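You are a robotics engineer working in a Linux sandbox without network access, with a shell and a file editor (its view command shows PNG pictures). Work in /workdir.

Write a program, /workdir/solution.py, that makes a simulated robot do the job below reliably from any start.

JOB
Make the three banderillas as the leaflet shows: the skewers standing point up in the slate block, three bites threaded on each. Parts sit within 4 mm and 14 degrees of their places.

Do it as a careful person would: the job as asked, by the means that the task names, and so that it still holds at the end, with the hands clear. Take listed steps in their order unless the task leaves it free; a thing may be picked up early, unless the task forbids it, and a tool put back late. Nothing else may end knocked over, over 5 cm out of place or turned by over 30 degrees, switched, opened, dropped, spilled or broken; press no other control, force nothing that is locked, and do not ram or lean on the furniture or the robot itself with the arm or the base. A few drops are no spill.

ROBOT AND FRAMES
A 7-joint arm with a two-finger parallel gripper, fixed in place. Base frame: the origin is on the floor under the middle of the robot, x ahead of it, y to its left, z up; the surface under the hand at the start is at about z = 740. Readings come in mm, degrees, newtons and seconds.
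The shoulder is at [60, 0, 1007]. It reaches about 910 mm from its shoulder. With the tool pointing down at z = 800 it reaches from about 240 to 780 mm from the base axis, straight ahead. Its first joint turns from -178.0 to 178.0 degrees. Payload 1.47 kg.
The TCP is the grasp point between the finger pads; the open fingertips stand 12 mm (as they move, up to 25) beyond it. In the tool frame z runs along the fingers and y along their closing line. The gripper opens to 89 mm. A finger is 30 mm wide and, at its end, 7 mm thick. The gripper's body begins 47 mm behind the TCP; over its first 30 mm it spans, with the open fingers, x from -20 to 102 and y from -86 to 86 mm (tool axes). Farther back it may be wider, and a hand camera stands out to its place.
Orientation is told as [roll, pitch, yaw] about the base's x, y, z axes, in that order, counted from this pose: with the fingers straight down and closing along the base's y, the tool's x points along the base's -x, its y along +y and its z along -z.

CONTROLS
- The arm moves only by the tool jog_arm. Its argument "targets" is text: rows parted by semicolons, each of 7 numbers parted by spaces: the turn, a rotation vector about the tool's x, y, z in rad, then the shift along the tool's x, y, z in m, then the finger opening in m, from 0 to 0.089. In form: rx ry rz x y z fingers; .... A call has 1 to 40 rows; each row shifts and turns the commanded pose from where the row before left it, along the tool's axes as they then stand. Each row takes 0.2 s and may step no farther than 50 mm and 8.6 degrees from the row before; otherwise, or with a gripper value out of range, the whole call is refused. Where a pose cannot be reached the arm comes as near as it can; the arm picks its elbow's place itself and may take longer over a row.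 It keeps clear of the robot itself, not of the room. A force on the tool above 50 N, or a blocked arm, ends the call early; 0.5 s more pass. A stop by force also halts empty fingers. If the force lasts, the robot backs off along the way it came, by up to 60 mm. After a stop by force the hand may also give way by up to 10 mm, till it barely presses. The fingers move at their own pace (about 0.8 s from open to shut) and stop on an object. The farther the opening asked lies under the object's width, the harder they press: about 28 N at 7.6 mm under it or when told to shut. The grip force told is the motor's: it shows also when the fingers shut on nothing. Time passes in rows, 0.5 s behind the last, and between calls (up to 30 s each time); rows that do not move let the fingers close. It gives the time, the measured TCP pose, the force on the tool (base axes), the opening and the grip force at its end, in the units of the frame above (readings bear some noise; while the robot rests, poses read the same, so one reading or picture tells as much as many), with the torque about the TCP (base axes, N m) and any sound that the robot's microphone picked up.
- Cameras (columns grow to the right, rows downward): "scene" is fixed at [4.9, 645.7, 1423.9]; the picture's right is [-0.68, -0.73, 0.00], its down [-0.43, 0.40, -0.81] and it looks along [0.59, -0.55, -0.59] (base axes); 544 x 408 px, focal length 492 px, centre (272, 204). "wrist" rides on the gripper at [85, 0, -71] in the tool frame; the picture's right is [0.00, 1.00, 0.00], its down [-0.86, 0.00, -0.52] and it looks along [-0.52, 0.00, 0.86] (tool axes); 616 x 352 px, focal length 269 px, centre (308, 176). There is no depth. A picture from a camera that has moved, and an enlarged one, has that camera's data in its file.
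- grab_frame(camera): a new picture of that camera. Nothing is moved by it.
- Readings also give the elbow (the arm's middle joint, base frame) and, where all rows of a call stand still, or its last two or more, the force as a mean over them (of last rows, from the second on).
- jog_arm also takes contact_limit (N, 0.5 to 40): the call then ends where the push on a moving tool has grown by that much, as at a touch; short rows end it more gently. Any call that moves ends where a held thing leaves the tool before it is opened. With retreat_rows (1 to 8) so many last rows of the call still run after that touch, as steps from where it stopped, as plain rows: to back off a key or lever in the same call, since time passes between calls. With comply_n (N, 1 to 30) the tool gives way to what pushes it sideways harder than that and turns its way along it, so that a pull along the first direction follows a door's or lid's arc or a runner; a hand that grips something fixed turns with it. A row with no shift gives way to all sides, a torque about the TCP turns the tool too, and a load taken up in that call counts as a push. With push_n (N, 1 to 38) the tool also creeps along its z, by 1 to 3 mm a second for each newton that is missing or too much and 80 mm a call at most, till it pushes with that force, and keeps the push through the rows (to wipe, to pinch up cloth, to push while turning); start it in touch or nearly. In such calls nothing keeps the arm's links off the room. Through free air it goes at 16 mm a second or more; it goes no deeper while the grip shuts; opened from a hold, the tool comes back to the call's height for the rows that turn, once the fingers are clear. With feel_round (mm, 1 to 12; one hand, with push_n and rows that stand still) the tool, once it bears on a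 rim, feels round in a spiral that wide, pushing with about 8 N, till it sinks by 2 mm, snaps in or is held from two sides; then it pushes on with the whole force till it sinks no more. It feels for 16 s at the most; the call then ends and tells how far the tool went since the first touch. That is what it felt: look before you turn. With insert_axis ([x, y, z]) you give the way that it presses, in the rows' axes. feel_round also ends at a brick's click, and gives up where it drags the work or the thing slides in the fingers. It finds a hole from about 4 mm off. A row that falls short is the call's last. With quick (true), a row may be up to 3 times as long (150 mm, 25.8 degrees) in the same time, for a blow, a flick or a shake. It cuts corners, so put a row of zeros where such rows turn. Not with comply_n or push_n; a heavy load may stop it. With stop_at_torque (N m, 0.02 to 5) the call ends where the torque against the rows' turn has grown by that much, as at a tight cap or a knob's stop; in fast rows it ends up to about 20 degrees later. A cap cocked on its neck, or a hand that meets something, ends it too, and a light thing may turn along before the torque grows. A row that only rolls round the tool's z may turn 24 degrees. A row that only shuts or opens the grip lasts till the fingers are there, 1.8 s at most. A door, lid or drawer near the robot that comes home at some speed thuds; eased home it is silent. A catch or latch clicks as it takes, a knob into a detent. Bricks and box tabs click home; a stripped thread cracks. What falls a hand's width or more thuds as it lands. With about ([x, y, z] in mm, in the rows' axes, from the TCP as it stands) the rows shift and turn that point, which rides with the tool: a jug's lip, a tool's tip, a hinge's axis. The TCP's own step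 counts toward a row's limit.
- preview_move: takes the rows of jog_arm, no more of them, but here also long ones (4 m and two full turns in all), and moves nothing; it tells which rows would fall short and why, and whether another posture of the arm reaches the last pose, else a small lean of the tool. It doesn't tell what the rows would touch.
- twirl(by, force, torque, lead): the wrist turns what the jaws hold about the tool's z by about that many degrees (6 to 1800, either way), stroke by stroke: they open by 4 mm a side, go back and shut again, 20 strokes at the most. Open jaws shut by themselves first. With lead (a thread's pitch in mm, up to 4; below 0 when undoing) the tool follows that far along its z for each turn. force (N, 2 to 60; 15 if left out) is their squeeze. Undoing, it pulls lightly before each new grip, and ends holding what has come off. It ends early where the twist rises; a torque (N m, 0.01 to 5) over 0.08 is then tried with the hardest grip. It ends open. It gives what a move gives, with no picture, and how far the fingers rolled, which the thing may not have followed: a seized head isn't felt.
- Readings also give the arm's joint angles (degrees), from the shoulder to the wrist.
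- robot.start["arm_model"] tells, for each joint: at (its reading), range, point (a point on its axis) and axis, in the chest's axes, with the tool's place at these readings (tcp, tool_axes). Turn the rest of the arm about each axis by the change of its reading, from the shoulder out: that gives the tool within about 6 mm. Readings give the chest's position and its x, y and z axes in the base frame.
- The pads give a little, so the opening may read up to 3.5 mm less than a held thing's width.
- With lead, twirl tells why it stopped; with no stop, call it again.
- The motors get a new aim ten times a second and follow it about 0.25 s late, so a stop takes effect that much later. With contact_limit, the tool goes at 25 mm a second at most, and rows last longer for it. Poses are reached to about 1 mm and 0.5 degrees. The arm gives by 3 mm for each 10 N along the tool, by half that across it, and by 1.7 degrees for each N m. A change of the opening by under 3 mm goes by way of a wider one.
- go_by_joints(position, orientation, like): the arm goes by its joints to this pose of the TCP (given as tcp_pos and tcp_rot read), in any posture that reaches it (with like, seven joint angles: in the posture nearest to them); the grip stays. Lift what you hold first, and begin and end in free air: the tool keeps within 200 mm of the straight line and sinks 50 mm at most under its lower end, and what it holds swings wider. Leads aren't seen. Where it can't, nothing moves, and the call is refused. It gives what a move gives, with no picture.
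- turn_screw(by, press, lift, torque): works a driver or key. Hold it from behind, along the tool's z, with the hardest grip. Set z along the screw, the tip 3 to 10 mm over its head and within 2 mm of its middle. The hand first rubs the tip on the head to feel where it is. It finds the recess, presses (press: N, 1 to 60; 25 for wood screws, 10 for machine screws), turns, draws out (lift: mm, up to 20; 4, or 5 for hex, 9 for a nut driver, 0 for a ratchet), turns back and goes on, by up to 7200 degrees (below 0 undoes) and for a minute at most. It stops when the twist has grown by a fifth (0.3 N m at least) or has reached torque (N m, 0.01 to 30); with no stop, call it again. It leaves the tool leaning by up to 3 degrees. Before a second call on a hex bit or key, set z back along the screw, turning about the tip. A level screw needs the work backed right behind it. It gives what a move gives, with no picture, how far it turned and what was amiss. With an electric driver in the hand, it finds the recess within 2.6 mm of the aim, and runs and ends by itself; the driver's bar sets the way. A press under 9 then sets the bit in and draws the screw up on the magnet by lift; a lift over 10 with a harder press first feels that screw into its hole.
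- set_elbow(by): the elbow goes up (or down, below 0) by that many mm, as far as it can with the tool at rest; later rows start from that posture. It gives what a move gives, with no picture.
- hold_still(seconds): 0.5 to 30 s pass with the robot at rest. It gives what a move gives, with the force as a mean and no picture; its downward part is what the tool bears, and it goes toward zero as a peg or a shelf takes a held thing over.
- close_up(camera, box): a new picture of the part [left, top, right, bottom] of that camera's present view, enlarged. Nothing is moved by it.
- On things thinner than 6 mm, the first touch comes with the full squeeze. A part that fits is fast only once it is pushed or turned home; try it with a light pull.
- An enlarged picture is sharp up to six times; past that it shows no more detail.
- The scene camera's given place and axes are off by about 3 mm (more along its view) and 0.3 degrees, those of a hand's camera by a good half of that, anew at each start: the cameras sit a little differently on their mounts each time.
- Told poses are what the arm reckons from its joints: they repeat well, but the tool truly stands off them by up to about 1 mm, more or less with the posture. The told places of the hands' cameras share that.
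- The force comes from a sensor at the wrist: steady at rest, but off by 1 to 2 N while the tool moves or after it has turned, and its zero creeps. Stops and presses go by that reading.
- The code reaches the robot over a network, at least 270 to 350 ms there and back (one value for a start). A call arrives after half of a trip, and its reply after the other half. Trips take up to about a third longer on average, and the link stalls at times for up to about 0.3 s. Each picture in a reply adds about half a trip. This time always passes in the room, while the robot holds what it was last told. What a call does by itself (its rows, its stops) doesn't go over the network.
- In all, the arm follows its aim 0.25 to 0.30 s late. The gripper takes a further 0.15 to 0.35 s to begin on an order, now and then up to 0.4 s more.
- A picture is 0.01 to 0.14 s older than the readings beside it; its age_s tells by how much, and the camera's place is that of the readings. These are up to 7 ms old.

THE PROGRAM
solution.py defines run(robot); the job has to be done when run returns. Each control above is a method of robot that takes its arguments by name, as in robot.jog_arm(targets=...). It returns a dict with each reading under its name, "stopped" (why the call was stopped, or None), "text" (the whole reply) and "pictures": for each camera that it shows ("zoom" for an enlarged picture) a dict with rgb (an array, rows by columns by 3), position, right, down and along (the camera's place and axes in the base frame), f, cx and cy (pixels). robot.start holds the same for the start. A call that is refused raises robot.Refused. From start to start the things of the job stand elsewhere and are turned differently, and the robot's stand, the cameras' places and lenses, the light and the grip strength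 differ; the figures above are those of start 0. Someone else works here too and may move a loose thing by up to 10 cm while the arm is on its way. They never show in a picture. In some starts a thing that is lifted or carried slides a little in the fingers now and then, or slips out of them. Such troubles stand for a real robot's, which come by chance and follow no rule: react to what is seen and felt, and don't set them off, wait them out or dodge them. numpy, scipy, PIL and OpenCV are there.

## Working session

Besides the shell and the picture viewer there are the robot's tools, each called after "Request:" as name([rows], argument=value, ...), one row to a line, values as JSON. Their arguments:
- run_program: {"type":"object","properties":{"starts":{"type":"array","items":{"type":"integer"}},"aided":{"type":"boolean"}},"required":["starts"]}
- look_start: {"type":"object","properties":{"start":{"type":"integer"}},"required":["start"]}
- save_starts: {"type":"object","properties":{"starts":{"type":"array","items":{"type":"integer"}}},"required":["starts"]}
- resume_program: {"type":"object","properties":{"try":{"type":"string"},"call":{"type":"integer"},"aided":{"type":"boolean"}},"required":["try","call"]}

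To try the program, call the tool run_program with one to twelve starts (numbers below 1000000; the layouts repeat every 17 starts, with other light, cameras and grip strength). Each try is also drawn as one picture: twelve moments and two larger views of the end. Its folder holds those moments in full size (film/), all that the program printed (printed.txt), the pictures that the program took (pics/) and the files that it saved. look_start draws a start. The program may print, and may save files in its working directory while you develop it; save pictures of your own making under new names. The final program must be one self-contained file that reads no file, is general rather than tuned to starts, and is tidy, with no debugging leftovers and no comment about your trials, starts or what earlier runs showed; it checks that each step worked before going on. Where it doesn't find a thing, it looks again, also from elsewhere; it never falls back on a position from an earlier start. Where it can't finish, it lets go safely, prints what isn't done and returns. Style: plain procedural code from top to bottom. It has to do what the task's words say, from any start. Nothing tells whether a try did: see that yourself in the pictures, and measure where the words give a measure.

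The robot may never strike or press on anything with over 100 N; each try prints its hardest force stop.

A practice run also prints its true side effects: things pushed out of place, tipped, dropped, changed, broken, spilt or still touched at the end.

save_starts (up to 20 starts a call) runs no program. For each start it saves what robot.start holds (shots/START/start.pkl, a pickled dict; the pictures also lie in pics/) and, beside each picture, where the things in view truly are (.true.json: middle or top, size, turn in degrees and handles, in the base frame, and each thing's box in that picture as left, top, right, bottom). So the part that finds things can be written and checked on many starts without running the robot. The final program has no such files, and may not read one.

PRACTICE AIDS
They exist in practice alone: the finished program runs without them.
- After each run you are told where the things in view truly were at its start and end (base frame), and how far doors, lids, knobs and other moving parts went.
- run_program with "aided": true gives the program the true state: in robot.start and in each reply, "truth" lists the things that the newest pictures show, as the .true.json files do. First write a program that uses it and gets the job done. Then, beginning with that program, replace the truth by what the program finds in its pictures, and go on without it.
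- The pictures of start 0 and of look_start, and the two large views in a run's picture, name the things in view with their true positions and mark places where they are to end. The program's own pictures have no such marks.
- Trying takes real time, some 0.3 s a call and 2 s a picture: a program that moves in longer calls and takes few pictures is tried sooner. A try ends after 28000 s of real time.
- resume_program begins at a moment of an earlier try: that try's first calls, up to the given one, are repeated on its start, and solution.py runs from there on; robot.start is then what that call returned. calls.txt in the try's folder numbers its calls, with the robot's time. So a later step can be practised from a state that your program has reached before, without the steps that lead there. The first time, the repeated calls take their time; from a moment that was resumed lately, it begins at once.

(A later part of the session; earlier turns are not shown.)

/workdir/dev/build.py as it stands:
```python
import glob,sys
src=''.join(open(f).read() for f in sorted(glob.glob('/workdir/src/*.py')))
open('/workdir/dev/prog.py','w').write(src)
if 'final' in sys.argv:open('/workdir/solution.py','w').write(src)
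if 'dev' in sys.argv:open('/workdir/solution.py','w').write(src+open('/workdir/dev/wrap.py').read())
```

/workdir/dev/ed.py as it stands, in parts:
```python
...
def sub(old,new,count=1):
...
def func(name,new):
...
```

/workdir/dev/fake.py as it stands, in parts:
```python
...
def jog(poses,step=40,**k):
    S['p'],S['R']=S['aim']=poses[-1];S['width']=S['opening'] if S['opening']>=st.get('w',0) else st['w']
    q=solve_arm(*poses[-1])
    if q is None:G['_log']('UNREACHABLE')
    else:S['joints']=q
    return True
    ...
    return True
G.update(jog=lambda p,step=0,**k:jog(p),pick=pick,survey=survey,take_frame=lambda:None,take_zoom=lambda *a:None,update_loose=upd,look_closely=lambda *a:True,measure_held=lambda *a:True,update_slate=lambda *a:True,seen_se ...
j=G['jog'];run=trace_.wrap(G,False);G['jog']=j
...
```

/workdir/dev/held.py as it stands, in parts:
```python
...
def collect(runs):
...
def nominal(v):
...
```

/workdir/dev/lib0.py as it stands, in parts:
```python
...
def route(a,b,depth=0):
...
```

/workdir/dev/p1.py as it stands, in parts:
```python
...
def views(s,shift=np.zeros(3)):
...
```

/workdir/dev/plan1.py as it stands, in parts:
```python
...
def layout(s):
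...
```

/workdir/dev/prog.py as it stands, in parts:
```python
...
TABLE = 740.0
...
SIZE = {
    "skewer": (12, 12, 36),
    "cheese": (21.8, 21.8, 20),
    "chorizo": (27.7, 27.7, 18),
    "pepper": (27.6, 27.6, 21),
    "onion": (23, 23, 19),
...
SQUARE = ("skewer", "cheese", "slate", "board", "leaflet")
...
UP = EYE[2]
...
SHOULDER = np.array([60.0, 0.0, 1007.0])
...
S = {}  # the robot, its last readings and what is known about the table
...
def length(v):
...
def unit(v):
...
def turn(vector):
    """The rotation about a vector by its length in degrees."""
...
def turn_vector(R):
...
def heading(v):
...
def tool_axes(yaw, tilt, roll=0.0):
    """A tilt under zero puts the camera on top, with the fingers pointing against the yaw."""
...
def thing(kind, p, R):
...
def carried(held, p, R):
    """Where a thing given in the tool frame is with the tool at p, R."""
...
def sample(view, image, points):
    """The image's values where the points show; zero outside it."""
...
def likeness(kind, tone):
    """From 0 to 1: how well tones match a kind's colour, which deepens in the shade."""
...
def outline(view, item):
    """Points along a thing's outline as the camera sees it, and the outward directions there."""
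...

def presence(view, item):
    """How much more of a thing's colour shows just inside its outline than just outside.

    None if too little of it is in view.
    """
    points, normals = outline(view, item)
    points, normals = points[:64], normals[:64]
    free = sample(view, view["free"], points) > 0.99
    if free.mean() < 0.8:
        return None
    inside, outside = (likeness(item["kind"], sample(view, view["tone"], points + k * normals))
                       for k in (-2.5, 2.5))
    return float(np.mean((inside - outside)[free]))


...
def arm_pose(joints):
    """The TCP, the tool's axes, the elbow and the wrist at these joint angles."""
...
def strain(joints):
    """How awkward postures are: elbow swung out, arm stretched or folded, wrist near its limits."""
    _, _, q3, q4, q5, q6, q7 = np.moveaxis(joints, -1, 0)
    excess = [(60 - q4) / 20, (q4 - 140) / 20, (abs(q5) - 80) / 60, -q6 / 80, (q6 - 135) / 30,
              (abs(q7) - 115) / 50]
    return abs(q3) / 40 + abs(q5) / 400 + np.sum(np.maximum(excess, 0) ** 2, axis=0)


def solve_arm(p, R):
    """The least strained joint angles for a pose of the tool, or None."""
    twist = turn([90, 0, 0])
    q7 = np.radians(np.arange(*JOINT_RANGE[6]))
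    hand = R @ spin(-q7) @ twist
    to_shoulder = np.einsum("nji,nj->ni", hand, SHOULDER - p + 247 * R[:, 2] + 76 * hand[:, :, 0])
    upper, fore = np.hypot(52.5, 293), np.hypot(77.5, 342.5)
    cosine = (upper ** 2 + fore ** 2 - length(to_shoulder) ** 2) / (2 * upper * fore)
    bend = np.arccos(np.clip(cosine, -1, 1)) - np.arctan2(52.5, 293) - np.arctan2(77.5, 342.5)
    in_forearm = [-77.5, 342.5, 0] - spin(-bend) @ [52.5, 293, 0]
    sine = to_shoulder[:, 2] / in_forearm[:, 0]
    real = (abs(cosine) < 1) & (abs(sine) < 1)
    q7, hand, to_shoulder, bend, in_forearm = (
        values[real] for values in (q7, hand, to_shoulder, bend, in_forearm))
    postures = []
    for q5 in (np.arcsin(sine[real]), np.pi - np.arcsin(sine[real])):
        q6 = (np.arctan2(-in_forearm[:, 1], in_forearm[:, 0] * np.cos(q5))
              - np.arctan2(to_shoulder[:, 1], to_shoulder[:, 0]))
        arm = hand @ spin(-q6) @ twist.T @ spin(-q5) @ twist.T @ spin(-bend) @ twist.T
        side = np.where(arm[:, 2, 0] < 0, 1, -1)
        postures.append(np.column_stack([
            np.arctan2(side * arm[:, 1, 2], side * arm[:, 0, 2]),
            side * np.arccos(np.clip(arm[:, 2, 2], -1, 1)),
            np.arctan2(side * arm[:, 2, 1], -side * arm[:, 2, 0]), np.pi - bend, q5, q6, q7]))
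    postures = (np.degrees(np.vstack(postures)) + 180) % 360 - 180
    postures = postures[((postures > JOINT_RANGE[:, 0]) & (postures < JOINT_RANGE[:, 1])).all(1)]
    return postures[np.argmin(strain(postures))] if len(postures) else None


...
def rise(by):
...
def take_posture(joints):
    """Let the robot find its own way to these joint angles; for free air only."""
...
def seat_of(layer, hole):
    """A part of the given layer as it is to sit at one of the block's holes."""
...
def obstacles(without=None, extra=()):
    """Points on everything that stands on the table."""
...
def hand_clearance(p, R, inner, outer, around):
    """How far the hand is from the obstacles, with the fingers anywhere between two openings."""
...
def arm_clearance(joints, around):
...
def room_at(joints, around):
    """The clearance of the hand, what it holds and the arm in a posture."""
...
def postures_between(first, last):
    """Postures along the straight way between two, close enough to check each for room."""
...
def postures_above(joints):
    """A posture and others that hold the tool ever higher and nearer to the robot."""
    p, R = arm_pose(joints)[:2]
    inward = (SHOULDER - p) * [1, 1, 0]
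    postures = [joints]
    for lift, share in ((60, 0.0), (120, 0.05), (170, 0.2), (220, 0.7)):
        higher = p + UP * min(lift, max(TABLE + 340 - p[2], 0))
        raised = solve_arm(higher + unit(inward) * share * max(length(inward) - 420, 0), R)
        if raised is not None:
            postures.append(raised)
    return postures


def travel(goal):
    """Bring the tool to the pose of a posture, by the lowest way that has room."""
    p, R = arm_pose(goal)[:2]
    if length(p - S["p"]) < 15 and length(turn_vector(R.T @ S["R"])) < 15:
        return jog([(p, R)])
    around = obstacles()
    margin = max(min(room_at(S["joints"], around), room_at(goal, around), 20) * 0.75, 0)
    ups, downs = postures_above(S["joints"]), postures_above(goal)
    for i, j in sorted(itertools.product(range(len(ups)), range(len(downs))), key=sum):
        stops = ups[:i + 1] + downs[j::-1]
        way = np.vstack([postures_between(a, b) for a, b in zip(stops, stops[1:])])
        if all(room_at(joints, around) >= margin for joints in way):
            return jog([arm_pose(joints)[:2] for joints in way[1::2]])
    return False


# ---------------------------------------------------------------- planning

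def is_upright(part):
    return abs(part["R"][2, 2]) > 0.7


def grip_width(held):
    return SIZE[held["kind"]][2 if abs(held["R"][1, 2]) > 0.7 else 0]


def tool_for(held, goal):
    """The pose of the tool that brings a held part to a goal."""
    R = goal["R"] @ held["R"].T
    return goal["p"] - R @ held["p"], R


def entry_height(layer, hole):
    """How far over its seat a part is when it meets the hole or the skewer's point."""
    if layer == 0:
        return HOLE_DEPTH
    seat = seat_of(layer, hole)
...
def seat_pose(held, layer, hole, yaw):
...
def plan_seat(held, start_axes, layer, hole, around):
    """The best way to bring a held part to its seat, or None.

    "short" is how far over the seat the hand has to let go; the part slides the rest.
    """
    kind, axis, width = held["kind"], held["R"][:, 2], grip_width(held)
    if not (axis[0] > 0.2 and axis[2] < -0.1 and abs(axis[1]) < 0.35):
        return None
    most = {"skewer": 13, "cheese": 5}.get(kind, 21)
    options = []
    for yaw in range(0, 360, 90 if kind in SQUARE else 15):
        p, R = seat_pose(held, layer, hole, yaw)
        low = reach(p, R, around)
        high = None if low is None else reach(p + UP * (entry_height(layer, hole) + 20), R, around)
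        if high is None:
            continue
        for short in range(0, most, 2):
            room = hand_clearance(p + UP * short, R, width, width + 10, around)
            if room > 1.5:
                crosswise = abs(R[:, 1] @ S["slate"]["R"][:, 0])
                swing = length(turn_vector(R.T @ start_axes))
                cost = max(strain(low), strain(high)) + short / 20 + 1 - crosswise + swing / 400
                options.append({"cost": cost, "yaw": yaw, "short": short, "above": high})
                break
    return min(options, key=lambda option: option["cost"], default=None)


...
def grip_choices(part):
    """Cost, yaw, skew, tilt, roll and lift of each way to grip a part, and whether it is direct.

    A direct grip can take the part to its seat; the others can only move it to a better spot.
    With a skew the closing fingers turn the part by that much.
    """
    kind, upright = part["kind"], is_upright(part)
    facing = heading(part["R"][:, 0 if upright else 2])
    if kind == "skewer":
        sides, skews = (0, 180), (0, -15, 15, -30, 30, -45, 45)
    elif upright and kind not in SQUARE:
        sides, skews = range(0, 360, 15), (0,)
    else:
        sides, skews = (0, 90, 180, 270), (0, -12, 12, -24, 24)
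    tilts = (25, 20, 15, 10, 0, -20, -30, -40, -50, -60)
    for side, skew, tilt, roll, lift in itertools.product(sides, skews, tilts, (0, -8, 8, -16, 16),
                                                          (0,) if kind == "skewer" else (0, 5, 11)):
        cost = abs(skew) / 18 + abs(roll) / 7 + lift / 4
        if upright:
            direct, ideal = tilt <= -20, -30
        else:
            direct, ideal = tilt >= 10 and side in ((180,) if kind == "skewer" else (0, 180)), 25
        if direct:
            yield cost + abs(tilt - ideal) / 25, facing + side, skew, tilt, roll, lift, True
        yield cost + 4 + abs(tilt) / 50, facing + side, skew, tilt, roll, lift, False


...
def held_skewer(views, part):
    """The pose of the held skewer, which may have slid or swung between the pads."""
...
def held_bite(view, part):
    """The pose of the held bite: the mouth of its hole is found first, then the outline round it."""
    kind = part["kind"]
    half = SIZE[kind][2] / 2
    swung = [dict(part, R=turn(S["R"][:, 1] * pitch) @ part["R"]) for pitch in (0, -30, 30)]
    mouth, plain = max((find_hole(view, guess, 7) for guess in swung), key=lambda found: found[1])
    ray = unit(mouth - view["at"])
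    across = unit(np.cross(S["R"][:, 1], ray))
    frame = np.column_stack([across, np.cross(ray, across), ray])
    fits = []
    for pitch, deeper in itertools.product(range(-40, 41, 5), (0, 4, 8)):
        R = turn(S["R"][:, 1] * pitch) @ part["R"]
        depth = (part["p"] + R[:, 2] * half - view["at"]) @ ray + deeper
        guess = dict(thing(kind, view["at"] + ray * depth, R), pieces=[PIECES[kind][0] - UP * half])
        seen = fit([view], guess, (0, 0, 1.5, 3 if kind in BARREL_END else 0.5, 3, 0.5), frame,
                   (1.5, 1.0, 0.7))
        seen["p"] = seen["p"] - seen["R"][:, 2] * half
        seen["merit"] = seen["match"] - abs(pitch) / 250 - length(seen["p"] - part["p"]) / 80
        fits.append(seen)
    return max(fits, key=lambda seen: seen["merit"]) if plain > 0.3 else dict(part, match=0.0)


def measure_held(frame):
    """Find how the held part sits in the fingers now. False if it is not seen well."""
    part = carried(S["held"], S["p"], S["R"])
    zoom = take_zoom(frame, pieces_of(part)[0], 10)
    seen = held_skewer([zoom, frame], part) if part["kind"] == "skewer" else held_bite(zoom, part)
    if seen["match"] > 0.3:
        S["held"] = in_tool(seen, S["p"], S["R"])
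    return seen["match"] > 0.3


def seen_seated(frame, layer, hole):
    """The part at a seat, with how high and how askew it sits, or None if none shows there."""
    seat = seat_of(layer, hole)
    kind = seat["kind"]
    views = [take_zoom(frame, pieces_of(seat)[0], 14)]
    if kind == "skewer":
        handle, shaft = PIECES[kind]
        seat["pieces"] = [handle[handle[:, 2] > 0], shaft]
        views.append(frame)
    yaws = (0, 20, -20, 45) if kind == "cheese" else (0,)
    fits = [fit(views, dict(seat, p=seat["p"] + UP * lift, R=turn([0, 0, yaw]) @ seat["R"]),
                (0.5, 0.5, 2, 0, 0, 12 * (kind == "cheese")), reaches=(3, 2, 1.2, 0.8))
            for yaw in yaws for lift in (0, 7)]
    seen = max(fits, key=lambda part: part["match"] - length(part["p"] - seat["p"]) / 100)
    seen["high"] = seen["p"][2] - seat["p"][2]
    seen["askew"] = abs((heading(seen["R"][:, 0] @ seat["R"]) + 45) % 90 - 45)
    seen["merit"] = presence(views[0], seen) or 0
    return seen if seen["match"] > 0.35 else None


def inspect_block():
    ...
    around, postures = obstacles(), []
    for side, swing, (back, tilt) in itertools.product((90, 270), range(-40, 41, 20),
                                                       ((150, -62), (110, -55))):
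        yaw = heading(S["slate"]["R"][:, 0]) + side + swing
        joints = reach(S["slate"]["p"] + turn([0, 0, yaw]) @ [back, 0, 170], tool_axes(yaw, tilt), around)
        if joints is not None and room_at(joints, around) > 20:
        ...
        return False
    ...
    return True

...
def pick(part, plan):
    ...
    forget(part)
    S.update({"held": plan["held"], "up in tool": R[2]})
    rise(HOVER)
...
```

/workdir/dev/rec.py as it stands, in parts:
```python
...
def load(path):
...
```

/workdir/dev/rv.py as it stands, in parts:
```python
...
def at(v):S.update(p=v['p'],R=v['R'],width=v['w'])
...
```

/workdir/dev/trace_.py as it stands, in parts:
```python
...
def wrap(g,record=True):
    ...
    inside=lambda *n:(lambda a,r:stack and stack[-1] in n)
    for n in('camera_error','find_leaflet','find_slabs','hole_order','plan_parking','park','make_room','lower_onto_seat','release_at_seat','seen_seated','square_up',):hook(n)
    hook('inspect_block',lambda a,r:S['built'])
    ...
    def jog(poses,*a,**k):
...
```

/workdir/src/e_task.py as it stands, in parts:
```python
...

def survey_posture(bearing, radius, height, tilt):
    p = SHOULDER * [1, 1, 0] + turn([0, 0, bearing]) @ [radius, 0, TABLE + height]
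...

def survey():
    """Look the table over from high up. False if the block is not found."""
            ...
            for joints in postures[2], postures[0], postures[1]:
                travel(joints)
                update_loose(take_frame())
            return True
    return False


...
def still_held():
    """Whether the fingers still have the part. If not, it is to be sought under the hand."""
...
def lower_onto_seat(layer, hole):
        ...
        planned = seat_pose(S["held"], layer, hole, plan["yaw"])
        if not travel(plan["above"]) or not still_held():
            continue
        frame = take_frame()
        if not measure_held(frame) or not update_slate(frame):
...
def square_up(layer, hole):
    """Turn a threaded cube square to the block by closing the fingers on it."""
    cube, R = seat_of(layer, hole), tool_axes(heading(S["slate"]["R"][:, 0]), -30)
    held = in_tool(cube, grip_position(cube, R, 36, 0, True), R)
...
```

View /workdir/pics/a.png

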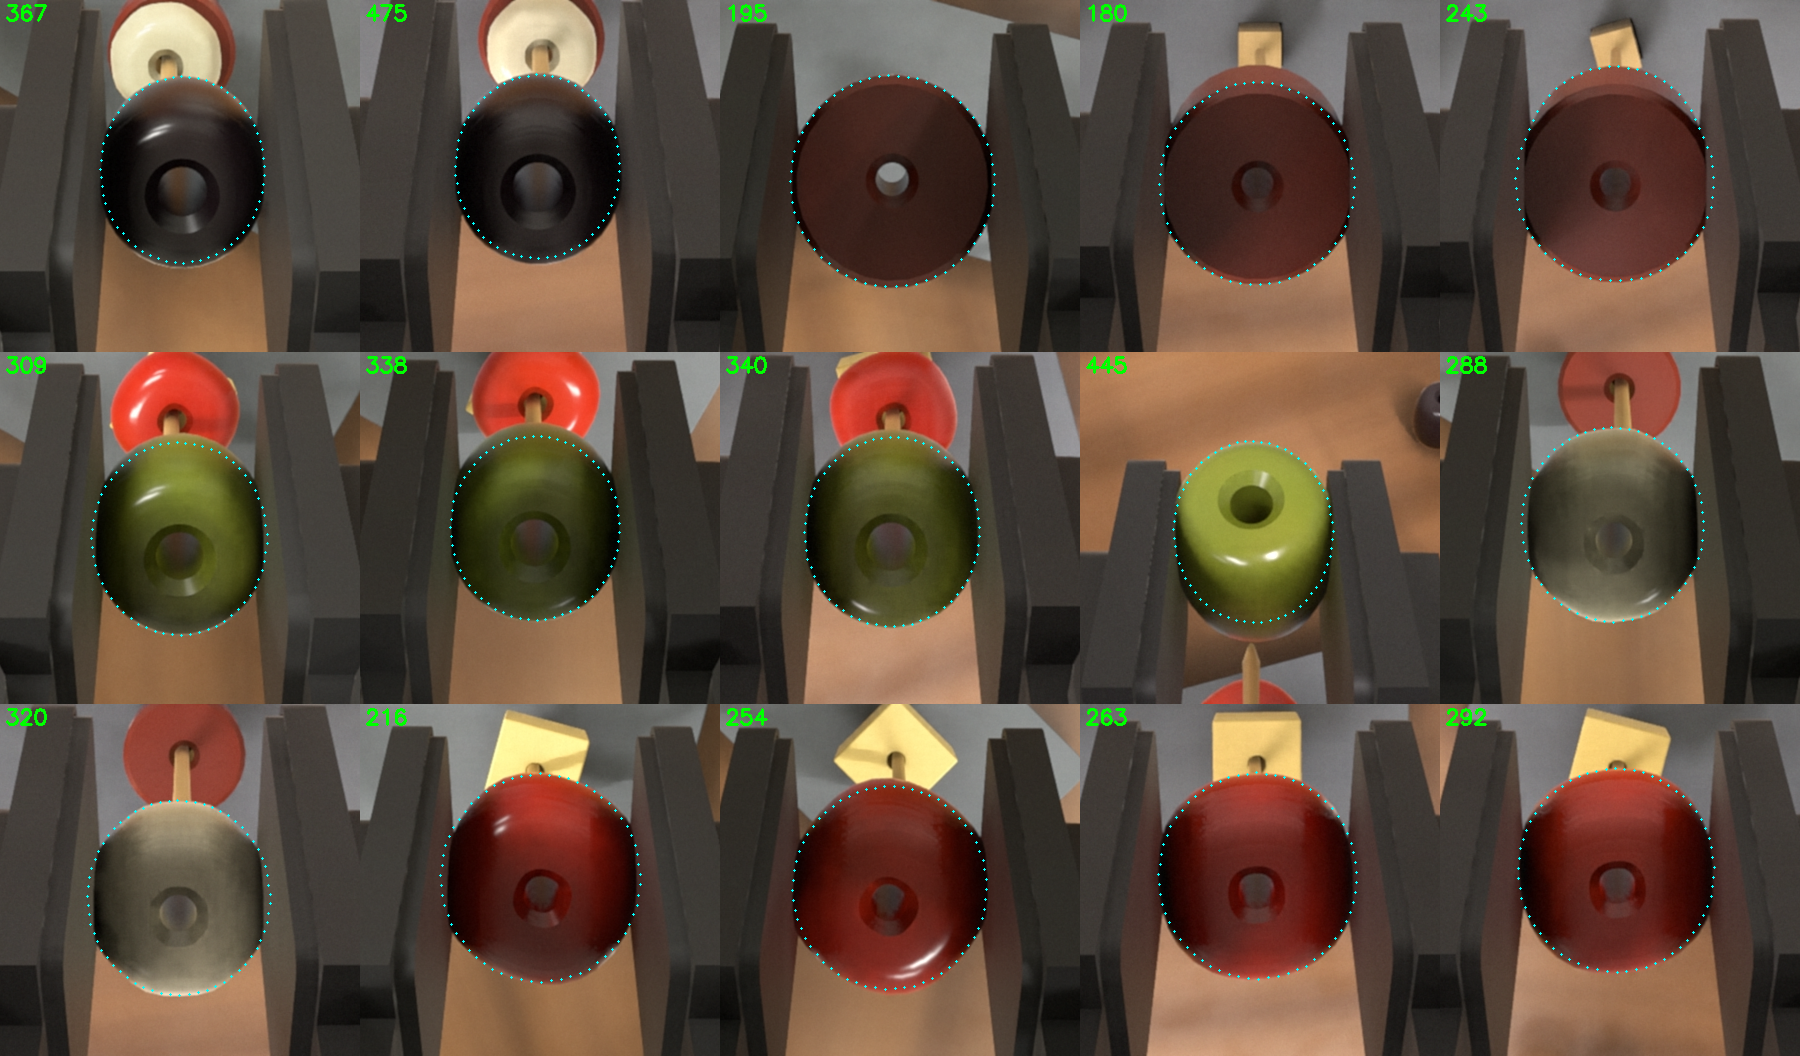

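```bash
cd /workdir; cat > /tmp/e.py <<'E'
import sys;sys.path.insert(0,'dev')
from ed import *
func('presence','''
def presence(view, item, step=2.5, least=0.8):
    """How much more of a thing's colour shows a step inside its outline than a step outside.

    None if less than the least share of it is in view.
    """
    points, normals = outline(view, item)
    points, normals = points[:64], normals[:64]
    free = sample(view, view["free"], points) > 0.99
    if free.mean() < least:
        return None
    inside, outside = (likeness(item["kind"], sample(view, view["tone"], points + k * normals))
                       for k in (-step, step))
    return float(np.mean((inside - outside)[free]))
''')
sub('''        seen["p"] = seen["p"] - seen["R"][:, 2] * half
        seen["merit"] = seen["match"] - abs(pitch) / 250 - length(seen["p"] - part["p"]) / 80
''','''        seen["merit"] = seen["match"] + 0.4 * (presence(view, seen, 1.2, 0.3) or 0)
        seen["p"] = seen["p"] - seen["R"][:, 2] * half
        swing = length(turn_vector(seen["R"] @ part["R"].T))
        seen["merit"] -= 0.08 * np.log1p(swing / 2) + 0.05 * np.log1p(length(seen["p"] - part["p"]))
''')
sub('''    seen = held_skewer([zoom, frame], part) if part["kind"] == "skewer" else held_bite(zoom, part)
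''','''    if part["kind"] == "skewer":
        seen = held_skewer([zoom, frame], part)
    else:
        seen = held_bite(zoom, carried(S["gripped"], S["p"], S["R"]))
''')
sub('''S.update({"held": plan["held"], "up in tool": R[2]})''','''S.update({"held": plan["held"], "gripped": plan["held"], "up in tool": R[2]})''')
sub('''    seen["merit"] = presence(views[0], seen) or 0
''','')
sub('((150, -62), (110, -55))','((160, -62), (125, -55))');sub('[back, 0, 170]','[back, 0, 130]')
E
python /tmp/e.py; python dev/build.py; cat > /tmp/a.py <<'E'
import sys;sys.path.insert(0,'dev')
from held import *
D=sorted(collect(sys.argv[1:]),key=lambda v:v['kind'])
for v in D:
    at(v);n=nominal(v);f=unit(np.cross(UP,v['R'][:,1]));h=SIZE[v['kind']][2]/2;print(v['i'],v['kind'][:5],v['t']['tilt'],end='')
    for d,z,pt in((0,0,0),(3,0,0),(-3,0,0),(0,6,0),(0,0,12),(0,0,-12),(2,3,25),(-2,3,-25)):
        s=held_bite(v,thing(n['kind'],n['p']+f*d+UP*z,turn(v['R'][:,1]*pt)@n['R']))
        print(' |%5.1f %3.0f %3.0f'%((s['p']-h*s['R'][:,2]-n['p'])@f,s['p'][2]-n['p'][2],np.degrees(s['R'][:,2]@f)),end='')
    print()
E
python /tmp/a.py 022_start0 022_start3; python - <<'E'
import pickle,glob
s=pickle.load(open(glob.glob('/workdir/shots/*/start.pkl')[0],'rb'));m=s['arm_model'];print([j['range'] for j in (m['joints'] if 'joints' in m else m)])
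E
cat dev/plan1.py
```

```text
367 black 1 | -0.5   1  -1 | -0.3   2  -1 | -0.6  -0  -2 |  0.4   5  -0 | -0.3   1  -2 | -0.6   1  -1 | -0.0   4   0 | -0.1   2  -1
475 black 0 |  0.7   0  -0 |  0.8   1   0 | -5.7  -8   9 |  1.7   5   1 |  0.3   1   1 | -5.3  -8   8 |  1.3   4   1 | -5.2  -5  10
112 chees 1 | -0.8   1   3 | -0.7   1   3 | -1.0  -1   1 | -1.2  -3  -2 | -0.8   0   2 | -0.8   0   2 | -0.8   1   3 | -1.1  -1   0
140 chees 0 | -1.7  -1   0 | -2.0  -2  -0 | -1.8  -1  -0 | -1.9  -1   0 | -1.5   1   2 | -1.5   1   3 | -1.6   0   2 | -1.8  -1   1
167 chees 0 | -0.9  -0  -0 | -1.4  -2  -0 | -1.1  -1  -0 | -1.2  -2   0 | -0.8   0   2 | -0.8   0   1 | -0.3   3   3 | -1.2  -1   0
124 chees 1 |  0.5  -0   0 |  0.6   0   0 |  0.4  -1  -0 |  0.3  -2  -1 |  0.5   0   1 |  0.5  -0   0 |  0.4  -1  -0 |  0.8   1   1
152 chees 180 | -0.0  -1  -2 |  0.2  -1  -2 |  0.3  -1  -2 |  0.4  -2  -1 | -0.1  -0  -2 | -0.1  -0  -2 |  0.3  -1  -1 |  0.0  -1  -2
195 chori 0 | -1.4   0   0 | -1.4   0   0 | -1.4  -0   0 | -1.4   1   1 | -1.4  -4   0 | -3.2  -0   7 | -2.8  -0   5 | -1.2   1  -0
180 chori 0 |  0.0   1   1 |  0.1   1   2 | -5.9  -1  20 |  0.2   1   1 |  0.1   0  -1 | -6.8  -2  22 | -3.7  -3   9 | -3.1  -2   8
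243 chori 0 | -0.2   1   1 | -0.1   1   1 | -6.1  -1  20 | -0.0   2   1 | -0.2   1  -1 | -6.5  -0  23 | -3.4  -1  10 | -8.9  -5  22
309 green 0 | -2.1  -3   0 | -1.8  -3   0 | -1.6  -0   2 | -1.8  -2   1 | -2.6  -8  -2 | -1.7  -3  -1 | -2.7  -0   4 | -3.0  -1   4
338 green 0 | -3.9  -3   4 | -3.5  -2   3 | -3.3  -1   4 | -3.8  -2   6 | -3.7  -3   3 | -3.4  -3   2 | -3.6  -4   2 | -3.4  -1   4
340 green 2 | -1.4   1   4 | -1.3   1   4 | -1.6   0   4 | -1.1   2   4 | -1.5   0   4 | -1.3   0   3 | -1.5   0   4 | -1.2   2   5
445 green 4 |  3.3  -3  -7 |  4.4  -5  -7 |  4.5  -6  -7 |  3.4  -2  -9 |  2.5  -0 -10 |  3.6  -3  -7 |  4.4  -6  -5 |  3.6  -4  -7
288 onion 1 | -1.3   0   1 | -1.2   1   1 | -1.6  -0   1 | -2.0  -2   1 | -1.1  -0  -1 | -2.2   0   4 | -2.1   0   3 | -2.3  -1   2
320 onion 1 | -0.1   0   1 |  0.3   0  -0 | -0.3  -1   1 | -0.5  -2   1 |  0.2  -0  -1 | -2.3   0  11 | -0.7  -0   4 | -0.4  -1   0
216 peppe 0 | -1.2   0   1 | -1.7  -2   0 | -1.4  -1   1 | -1.5  -2   0 | -0.9   0  -1 | -3.8  -3   6 | -1.3  -0   1 | -1.4  -1   0
254 peppe 1 | -2.4  -3   2 | -2.2  -2   2 | -1.5  -1   1 | -2.0  -2   1 | -2.1  -3   0 | -3.7  -3   6 | -3.6  -4   4 | -3.9  -5   4
263 peppe 0 | -0.5  -0   1 | -0.9  -3   0 | -0.7  -1   1 | -0.8  -2   1 | -0.2  -0   0 | -0.4   0   0 | -0.5  -0   1 | -0.7  -1   1
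292 peppe 1 | -0.1  -0   1 | -0.5  -3   0 | -0.2  -1   1 | -0.3  -2  -0 |  0.2  -0  -0 | -0.1   0   0 |  0.4  -1  -1 | -0.4  -1   1
# offline planning on the 17 layouts
import sys,json,time;sys.path.insert(0,'dev')
from p1 import *
import glob
def layout(s):
    T={}
    for c in('scene','wrist'):
        for t in json.load(open(f'shots/{s}/pics/000_{c}.true.json'))['things']:T[t['name'],tuple(t['centre'])]=t
    for d in glob.glob('runs/014_*'):
        if int(d.split('start')[1])%17==s:
            for n,k,r,tag in load(d):
                if tag=='survey':
                    for t in r.get('truth',[]):
                        if t['size'][0]>40:T[t['name'],tuple(t['centre'])]=t
    S.update(boards=[],leaflet=[],loose=[],built=[0,0,0],misses=[],held=None,width=40,opening=40)
    for t in T.values():
        k=KN.get(t['name'],'leaflet');R=turn([0,0,t['yaw']]);p=np.array(t['centre'])
        if k=='slate':S['slate']=thing(k,p,R)
        elif k=='board':S['boards'].append(thing(k,p,R))
        elif k=='leaflet':S['leaflet']=[thing(k,p,turn([0,0,t['yaw']+90]))]
        elif k=='skewer':S['loose'].append(thing(k,p+44*R[:,0],turn([0,0,t['yaw']+180])@turn([0,90,0])))
        else:
            ly=45<t['tilt']<135;p[2]=(750 if t['foot_top_z'][0]>745 else 740)+SIZE[k][0 if ly else 2]/2;S['loose'].append(thing(k,p,R@turn([0,90*ly,0])))
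ang=lambda x:'t%d r%d'%(round(-np.degrees(np.arcsin(x[2,0]))),round(np.degrees(np.arctan2(x[2,1],-x[2,2]))))
if __name__=='__main__':
  for s in map(int,sys.argv[1:]):
    layout(s);o=[];t0=time.time()
    for layer in range(4):
        for hole in hole_order(layer):
            L=loose_of(LAYERS[layer][hole])
            if L:
                part=min(L,key=lambda p:length(p['p']-SHOULDER));pl=plan_pick(part,obstacles(without=part),layer,hole);forget(part)
                nm=part['kind'][:3]+'%d'%length((part['p']-SHOULDER)[:2])
                if pl is None:o.append(nm+' NONE')
                else:
                    sk=(heading(-pl['R'][:,0])-heading(part['R'][:,2 if not is_upright(part) else 0])+45)%90-45
                    if pl['cost']>2.6:o.append('%s %.1f %s s%d o%d q4=%d%s'%(nm,pl['cost'],ang(pl['R']),sk,pl['opening'],pl['above'][3],'' if pl['direct'] else ' PARK' if plan_parking(pl['held'],layer,hole) is not None else ' NOPARK') if S.update({'up in tool':pl['R'][2]}) is None else 0)
            S['built'][hole]+=1
    print(s,'%.0fs'%(time.time()-t0),' | '.join(o),flush=True)Traceback (most recent call last):
  File "<stdin>", line 2, in <module>
TypeError: string indices must be integers, not 'str'
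```

```bash
cd /workdir; python - <<'E'
import pickle,glob
s=pickle.load(open(glob.glob('/workdir/shots/*/start.pkl')[0],'rb'));m=s['arm_model'];import re;print(re.findall(r"'range': \[.*?\]",str(m)))
E
cat > /tmp/a.py <<'E'
import sys;sys.path.insert(0,'dev')
from plan1 import *
layout(3);S['loose']=[];S['built']=[4,3,3];S['width']=S['opening']=21
S['held']=thing('green olive',[8,0,18],turn([0,115,0]))
q0=np.array([-30,51,26,77,-54,56,-87.]);g=np.array([35,21,0,145,65,-58,-14.]);a=obstacles()
print(room_at(q0,a),room_at(g,a))
U,D=postures_above(q0),postures_above(g)
for q in U+D:print(q.round(),arm_pose(q)[0].round(),round(room_at(q,a)))
for q in postures_between(U[-1],D[-1])[::4]:print(q.round(),arm_pose(q)[0].round(),round(room_at(q,a)))
E
python /tmp/a.py; cat > /tmp/b.py <<'E'
import sys;sys.path.insert(0,'dev')
from rv import *
Q=[]
for run in('016_start0','021_start0','021_start2','022_start0','022_start3'):
    for n,k,r,t in load('runs/'+run):
        if 'joint angles' in r:Q.append(r['joint angles'])
print(np.min(Q,0),np.max(Q,0))
E
python /tmp/b.py
```

```text
["'range': [[-175.0, 175.0]"]
30.0 12.125560727354271
[-30.  51.  26.  77. -54.  56. -87.] [ 716. -218.  803.] 30
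[ -13.   42.    0.   78.  -29.   53. -100.] [ 716. -218.  863.] 30
[ -11.   36.   -1.   79.  -27.   58. -103.] [ 703. -214.  923.] 30
[ -13.   25.    2.   88.  -28.   60. -103.] [ 664. -201.  973.] 30
[  -1.   -3.   -8.  116.  -28.   61. -101.] [ 536. -158. 1023.] 30
[ 35.  21.   0. 145.  65. -58. -14.] [543.  62. 909.] 12
[  15.  -12.    3.  147. -106.   38.  131.] [543.  62. 969.] 30
[ 19. -20.  -2. 146. -95.  37. 116.] [ 539.   61. 1029.] 30
[ 12. -27.   5. 145. -83.  34. 103.] [ 529.   60. 1079.] 30
[ 14. -35.   4. 151. -80.  36. 100.] [ 496.   56. 1080.] 30
[ -0.  -4.  -8. 116. -29.  60. -96.] [ 536. -155. 1025.] 30
[  1.  -7.  -7. 120. -34.  58. -77.] [ 537. -142. 1034.] 30
[  2. -10.  -6. 123. -39.  55. -58.] [ 538. -126. 1043.] 30
[  4. -13.  -4. 126. -44.  53. -39.] [ 538. -109. 1051.] 30
[  5. -16.  -3. 130. -49.  51. -20.] [ 538.  -90. 1059.] 30
[  7. -19.  -2. 133. -54.  48.  -0.] [ 536.  -69. 1066.] 30
[  8. -22.  -1. 136. -59.  46.  19.] [ 533.  -47. 1072.] 30
[ 10. -25.   0. 140. -64.  43.  38.] [ 527.  -24. 1077.] 30
[ 11. -28.   1. 143. -69.  41.  57.] [5.20e+02 1.00e+00 1.08e+03] 30
[ 13. -31.   2. 146. -74.  39.  76.] [ 511.   25. 1081.] 30
[ 14. -34.   3. 150. -79.  36.  95.] [ 500.   50. 1081.] 30
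[-130.6  -98.3 -141.    35.3 -175.4  -91.8 -146.1] [172.5  87.6 137.  167.6 127.7 141.7 175.7]
```

```bash
cd /workdir; cat > /tmp/a.py <<'E'
import sys;sys.path.insert(0,'dev')
from plan1 import *
layout(0);S['built']=[2,1,1];S['slate']=thing('slate',[413.1,88.4,756.1],turn([0,0,147]))
for hp in([-8.4,0,18.4],[-11.2,-.6,20.5]):
  held=thing('cheese',hp,turn([0,150.5,0]));a=obstacles()
  for yaw in range(0,360,90):
    p,R=seat_pose(held,1,2,yaw);l,h=solve_arm(p,R),solve_arm(p+UP*108,R)
    print(yaw,None if l is None else (l.round(),round(arm_clearance(l,a))),None if h is None else h.round(),hand_clearance(p,R,21.8,31.8,a))
E
python /tmp/a.py
```

```text
0 (array([ 56.,  11.,   2., 145., 126., -38., -42.]), 125) [ 43. -36.  -1. 160. -37.  54.  97.] 2.606821639991665
90 (array([ -47.,   -1.,   37.,  161., -104.,  -28.,   42.]), 125) [  -3.  -16.    1.  146. -140.  -41.   92.] 2.606821639991672
180 (array([  25.,    2.,  -13.,  142.,   24.,   60., -152.]), 86) [  10.  -10.   -0.  135.   20.   78. -145.] 0.0
270 (array([ 32.,   7.,   1., 135., -13.,  66., 164.]), 123) [ 25.  -4.   8. 128. -11.  84. 160.] 2.606821639991672
0 (array([ 55.,  10.,   2., 145., 127., -38., -43.]), 126) [ 42. -36.  -0. 160. -36.  54.  96.] 0.0
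90 (array([ -11.,   -1.,    2.,  160., -106.,  -28.,   45.]), 126) [  -2.  -16.    1.  145. -140.  -42.   93.] 0.0
180 (array([   3.,    2.,    9.,  142.,   23.,   60., -151.]), 90) [   8.  -10.    2.  135.   20.   79. -145.] 0.0
270 (array([ 31.,   6.,   2., 136., -13.,  66., 164.]), 125) [ 27.  -5.   6. 128. -11.  84. 160.] 0.0
```

```bash
cd /workdir; cat > /tmp/e.py <<'E'
import sys;sys.path.insert(0,'dev')
from ed import *
sub('''def solve_arm(p, R):
    """The least strained joint angles for a pose of the tool, or None."""''','''def solve_arm(p, R, like=None):
    """The least strained joint angles for a pose of the tool, or those most like others, or None."""''')
sub('''    return postures[np.argmin(strain(postures))] if len(postures) else None
''','''    cost = strain(postures) if like is None else strain(postures) + length(postures - like) / 10
    return postures[np.argmin(cost)] if len(postures) else None
''')
sub('max(length(inward) - 420, 0), R)','max(length(inward) - 420, 0), R,\n                           postures[-1])')
func('travel','''
def travel(goal):
    """Bring the tool to the pose of a posture: up, across and down, no higher than room demands."""
    p, R = arm_pose(goal)[:2]
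    if length(p - S["p"]) < 15 and length(turn_vector(R.T @ S["R"])) < 15:
        return jog([(p, R)])
    around = obstacles()
    margin = max(min(room_at(S["joints"], around), room_at(goal, around), 20) * 0.75, 0)
    ups, downs = postures_above(S["joints"]), postures_above(goal)
    routes = [(i, [], j) for i in range(len(ups)) for j in range(len(downs))]
    routes += [(i, [rest_posture(p + S["p"])], j) for i, _, j in routes]
    for i, middle, j in sorted(routes, key=lambda route: route[0] + 9 * len(route[1]) + route[2]):
        stops = [ups[i]] + middle + [downs[j]]
        way = np.vstack([postures_between(a, b) for a, b in zip(stops, stops[1:])])
        if all(room_at(joints, around) >= margin for joints in [*ups[1:i + 1], *downs[:j], *way]):
            return jog([arm_pose(joints)[:2] for joints in [*ups[1:i + 1], *way[1::2], *downs[:j][::-1]]])
    return False


def survey_posture(bearing, radius, height, tilt):
    p = SHOULDER * [1, 1, 0] + turn([0, 0, bearing]) @ [radius, 0, TABLE + height]
    return solve_arm(p, tool_axes(bearing + 180, tilt))


def rest_posture(toward):
    return survey_posture(heading(toward), 420, 320, -25)


def unwind():
    """Go high up, away from everything, and take an easy posture there."""
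    rise(max(TABLE + 220 - S["p"][2], 0))
    joints = rest_posture(S["p"])
    jog([(arm_pose(joints)[0], S["R"])])
    if not take_posture(joints):
        travel(joints)
''')
s=open('src/e_task.py').read()
a=s.index('def survey_posture');b=s.index('def survey()');open('src/e_task.py','w').write(s[:a]+s[b:])
sub('''            travel(joints)
            if abs(S["joints"] - joints)[2:].max() > 25:
                take_posture(joints)
            break
''','''            if not travel(joints) or abs(S["joints"] - joints).max() > 60:
                unwind()
                travel(joints)
            elif abs(S["joints"] - joints).max() > 25:
                take_posture(joints)
            break
''')
sub('''        if not travel(plan["above"]) or not still_held():
            continue
''','''        arrived = travel(plan["above"])
        if still_held() and not arrived:
            unwind()
        if not still_held() or not arrived:
            continue
''')
sub('''{"skewer": 13, "cheese": 5}.get(kind, 21)''','''15 if kind in SQUARE else 25''')
sub('''cost = max(strain(low), strain(high)) + short / 20 + 1 - crosswise + swing / 400
''','''cost = max(strain(low), strain(high)) + 1 - crosswise + swing / 400
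                cost += short / 20 + 1 / room + (short > most - 5)
''')
sub('direct, ideal = tilt <= -20, -30','direct, ideal = tilt <= -20, -40')
sub('''heading(S["slate"]["R"][:, 0]), -30)''','''heading(S["slate"]["R"][:, 0]), -40)''')
sub('''abs(q3) / 40 + abs(q5) / 400 +''','''abs(q3) / 40 + abs(q5) / 400 +''')
s=open('dev/trace_.py').read()
s=s.replace("'square_up',","'square_up','unwind',")
open('dev/trace_.py','w').write(s)
s=open('dev/fake.py').read()
s=s.replace("seen_seated=lambda l,h:seat_of(l,h)","seen_seated=lambda f,l,h:dict(seat_of(l,h),high=0,askew=0) if S['built'][h]>l or S['p'][2]<875 else None").replace("take_posture=lambda q:True","take_posture=lambda q:jog([arm_pose(q)[:2]])")
s=s.replace("q=solve_arm(*poses[-1])","q=S['joints']\n    for ps in poses[::3]+poses[-1:]:\n        n=solve_arm(*ps,q);q=q if n is None else n\n    q=n")
open('dev/fake.py','w').write(s)
E
python /tmp/e.py; python dev/build.py dev; timeout 570 python dev/fake.py $(seq 0 16) | tr '\n' ';'; grep -E "False|None|unwind|UNREA|Error" /tmp/trace.txt | grep -v "lower False" | sed -E 's/, /,/g; s/ +/ /g' | cut -c1-150 | head -40
```

```text
0 [4, 4, 4] 27;1 [4, 4, 4] 16;2 [4, 4, 4] 31;3 [4, 4, 4] 21;4 [4, 4, 4] 15;5 [4, 4, 4] 19;6 [4, 4, 4] 15;7 [4, 4, 4] 23;8 [4, 4, 4] 38;9 [4, 4, 4] 30;10 [4, 4, 4] 14;11 [4, 4, 4] 24;12 [4, 4, 4] 35;13 [4, 4, 4] 13;14 [4, 4, 4] 16;15 [4, 4, 4] 13;16 [4, 4, 4] 33;1 0s unwind -> None 
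5 0s unwind -> None 
8 0s plan_pick -> {cost=5.00 p=[792.0,-54.7,769.0] R=(y-59 t15 r0) above=[-1,60,0,54,-15,59,-115] opening=26.00 direct=False} 
8 0s park -> None 
8 0s add_part[0,2] -> False 
9 0s unwind -> None 
12 0s plan_pick -> {cost=4.78 p=[558.0,457.0,766.0] R=(y-84 t0 r0) above=[42,51,1,67,-1,61,-53] opening=40.00 direct=False} cpu5
12 0s park -> None 
12 0s add_part[3,2] -> False 
14 0s plan_pick -> {cost=9.76 p=[684.2,553.8,773.0] R=(y-111 t-50 r16) above=[45,66,0,60,57,3,-72] opening=43.32 direct=False} 
14 0s park -> None 
14 0s add_part[0,2] -> False 
16 0s unwind -> None 
```

Request:
run_program(starts=[14,12,8,13], aided=true)

```text
start 14: the program ran to its end; ended at 614 s after 352 calls; force stops 0; side effects: none; picture: runs/023_start14/film.png
truly, at the start (base frame, mm): slate block middle [491.0, 281.0, 756.0], turned -101.0 degrees; skewer middle [700.0, 520.0, 746.0], turned 99.0 degrees; cheese cube middle [660.0, 398.0, 750.0], turned -79.0 degrees; cherry pepper middle [606.0, 170.0, 750.0], turned -124.0 degrees; green olive middle [335.0, 318.0, 753.0], turned -7.0 degrees; skewer middle [766.0, 18.0, 746.0], turned 108.0 degrees; chorizo piece middle [680.0, 236.0, 749.0], turned -75.0 degrees; cocktail onion middle [452.0, 474.0, 749.0], turned 60.0 degrees; black olive middle [857.0, 8.0, 751.0], turned 109.0 degrees; skewer middle [702.0, -42.0, 746.0], turned 105.0 degrees; cheese cube middle [643.0, 330.0, 750.0], turned -54.0 degrees; cherry pepper middle [667.0, -73.0, 750.0], turned 83.0 degrees; green olive middle [646.0, 52.0, 763.0], turned -105.0 degrees
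truly, at the end (base frame, mm): slate block middle [480.0, 282.0, 756.0], turned -96.0 degrees; skewer middle [471.0, 202.0, 814.0], turned -6.0 degrees; cheese cube middle [489.0, 361.0, 798.0], turned -97.0 degrees; cherry pepper middle [472.0, 203.0, 818.0], turned -163.0 degrees; green olive middle [472.0, 201.0, 842.0], turned -14.0 degrees; skewer middle [489.0, 362.0, 814.0], turned -6.0 degrees; chorizo piece middle [481.0, 281.0, 797.0], turned -55.0 degrees; cocktail onion middle [480.0, 281.0, 815.0], turned 16.0 degrees; black olive middle [482.0, 281.0, 836.0], turned 121.0 degrees; skewer middle [480.0, 282.0, 814.0], turned -7.0 degrees; cheese cube middle [471.0, 201.0, 798.0], turned -7.0 degrees; cherry pepper middle [490.0, 362.0, 818.0], turned 77.0 degrees; green olive middle [489.0, 362.0, 842.0], turned -144.0 degrees; small board middle [517.0, 592.0, 745.0], turned -101.0 degrees

start 12: the program ran to its end; ended at 687 s after 357 calls; force stops 0; side effects: none; picture: runs/023_start12/film.png
truly, at the start (base frame, mm): slate block middle [519.0, 73.0, 756.0], turned -85.0 degrees; skewer middle [715.0, 269.0, 746.0], turned 90.0 degrees; cheese cube middle [736.0, 164.0, 750.0], turned 103.0 degrees; cherry pepper middle [464.0, 307.0, 750.0], turned -120.0 degrees; green olive middle [558.0, 457.0, 750.0], turned -174.0 degrees; skewer middle [827.0, -163.0, 746.0], turned 82.0 degrees; chorizo piece middle [363.0, -29.0, 749.0], turned -129.0 degrees; cocktail onion middle [548.0, 322.0, 759.0], turned 20.0 degrees; black olive middle [618.0, 141.0, 751.0], turned 93.0 degrees; skewer middle [709.0, -157.0, 746.0], turned 83.0 degrees; cheese cube middle [476.0, -160.0, 750.0], turned 176.0 degrees; cherry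 pepper middle [776.0, -70.0, 750.0], turned -41.0 degrees; green olive middle [543.0, -158.0, 763.0], turned -98.0 degrees; small board middle [596.0, -205.0, 745.0], turned -97.0 degrees; small board middle [606.0, 337.0, 745.0], turned -93.0 degrees
truly, at the end (base frame, mm): slate block middle [519.0, 73.0, 756.0], turned -85.0 degrees; skewer middle [519.0, 72.0, 814.0], turned -85.0 degrees; cheese cube middle [512.0, 153.0, 798.0], turned 95.0 degrees; cherry pepper middle [526.0, -7.0, 818.0], turned -126.0 degrees; green olive middle [511.0, 152.0, 842.0], turned -123.0 degrees; skewer middle [512.0, 152.0, 814.0], turned -85.0 degrees; chorizo piece middle [519.0, 72.0, 797.0], turned 146.0 degrees; cocktail onion middle [519.0, 73.0, 815.0], turned -33.0 degrees; black olive middle [520.0, 72.0, 836.0], turned 148.0 degrees; skewer middle [525.0, -7.0, 814.0], turned -85.0 degrees; cheese cube middle [525.0, -7.0, 798.0], turned -85.0 degrees; cherry pepper middle [512.0, 152.0, 818.0], turned -47.0 degrees; green olive middle [525.0, -7.0, 842.0], turned -147.0 degrees; small board middle [606.0, 337.0, 745.0], turned -93.0 degrees

start 8: the program ran to its end; ended at 1052 s after 590 calls; force stops 0; side effects: none; picture: runs/023_start8/film.png
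truly, at the start (base frame, mm): slate block middle [445.0, 49.0, 756.0], turned -95.0 degrees; skewer middle [700.0, 278.0, 746.0], turned 100.0 degrees; cheese cube middle [610.0, 240.0, 750.0], turned -171.0 degrees; cherry pepper middle [573.0, 411.0, 760.0], turned 109.0 degrees; green olive middle [461.0, 385.0, 753.0], turned -34.0 degrees; skewer middle [812.0, -88.0, 746.0], turned 121.0 degrees; chorizo piece middle [791.0, 47.0, 749.0], turned -39.0 degrees; cocktail onion middle [634.0, 376.0, 759.0], turned 51.0 degrees; black olive middle [507.0, -175.0, 749.0], turned 83.0 degrees; skewer middle [709.0, -71.0, 746.0], turned 102.0 degrees; cheese cube middle [717.0, 99.0, 750.0], turned 114.0 degrees; cherry pepper middle [605.0, 101.0, 750.0], turned -166.0 degrees; green olive middle [726.0, 153.0, 753.0], turned 24.0 degrees; small board middle [592.0, 385.0, 745.0], turned -87.0 degrees
truly, at the end (base frame, mm): slate block middle [445.0, 49.0, 756.0], turned -95.0 degrees; skewer middle [446.0, 49.0, 814.0], turned 175.0 degrees; cheese cube middle [439.0, -31.0, 798.0], turned 176.0 degrees; cherry pepper middle [452.0, 128.0, 818.0], turned 47.0 degrees; green olive middle [439.0, -30.0, 842.0], turned -23.0 degrees; skewer middle [452.0, 129.0, 814.0], turned 175.0 degrees; chorizo piece middle [446.0, 48.0, 797.0], turned -44.0 degrees; cocktail onion middle [445.0, 49.0, 815.0], turned 47.0 degrees; black olive middle [445.0, 49.0, 836.0], turned -12.0 degrees; skewer middle [438.0, -30.0, 814.0], turned -95.0 degrees; cheese cube middle [451.0, 128.0, 798.0], turned 86.0 degrees; cherry pepper middle [438.0, -31.0, 818.0], turned 154.0 degrees; green olive middle [453.0, 129.0, 842.0], turned 44.0 degrees; small board middle [593.0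, -110.0, 745.0], turned -88.0 degrees

start 13: the program ran to its end; ended at 1043 s after 590 calls; force stops 0; side effects: none; picture: runs/023_start13/film.png
truly, at the start (base frame, mm): slate block middle [558.0, 121.0, 756.0], turned -170.0 degrees; skewer middle [671.0, 466.0, 746.0], turned 73.0 degrees; cheese cube middle [473.0, 239.0, 750.0], turned 143.0 degrees; cherry pepper middle [572.0, 458.0, 760.0], turned -46.0 degrees; green olive middle [659.0, 259.0, 753.0], turned 72.0 degrees; skewer middle [767.0, -72.0, 746.0], turned 93.0 degrees; chorizo piece middle [718.0, -72.0, 753.0], turned 89.0 degrees; cocktail onion middle [617.0, 332.0, 749.0], turned -170.0 degrees; black olive middle [719.0, 92.0, 751.0], turned 19.0 degrees; skewer middle [690.0, -98.0, 746.0], turned 101.0 degrees; cheese cube middle [619.0, -130.0, 760.0], turned -118.0 degrees; cherry pepper middle [566.0, -150.0, 760.0], turned 50.0 degrees; green olive middle [718.0, -105.0, 753.0], turned 103.0 degrees; small board middle [507.0, 490.0, 745.0], turned -62.0 degrees; small board middle [532.0, -77.0, 745.0], turned -66.0 degrees
truly, at the end (base frame, mm): slate block middle [558.0, 121.0, 756.0], turned -170.0 degrees; skewer middle [637.0, 134.0, 814.0], turned -80.0 degrees; cheese cube middle [480.0, 106.0, 798.0], turned 101.0 degrees; cherry pepper middle [638.0, 135.0, 818.0], turned 24.0 degrees; green olive middle [479.0, 107.0, 842.0], turned 52.0 degrees; skewer middle [558.0, 121.0, 814.0], turned -80.0 degrees; chorizo piece middle [558.0, 121.0, 797.0], turned 16.0 degrees; cocktail onion middle [557.0, 120.0, 815.0], turned -118.0 degrees; black olive middle [558.0, 122.0, 836.0], turned 17.0 degrees; skewer middle [479.0, 107.0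, 814.0], turned 99.0 degrees; cheese cube middle [638.0, 135.0, 798.0], turned -170.0 degrees; cherry pepper middle [479.0, 107.0, 818.0], turned 36.0 degrees; green olive middle [638.0, 135.0, 842.0], turned -11.0 degrees; small board middle [507.0, 490.0, 745.0], turned -62.0 degrees; leaflet middle [895.0, 237.0, 873.0], turned -91.0 degrees; small board middle [532.0, -77.0, 745.0], turned -66.0 degrees
```

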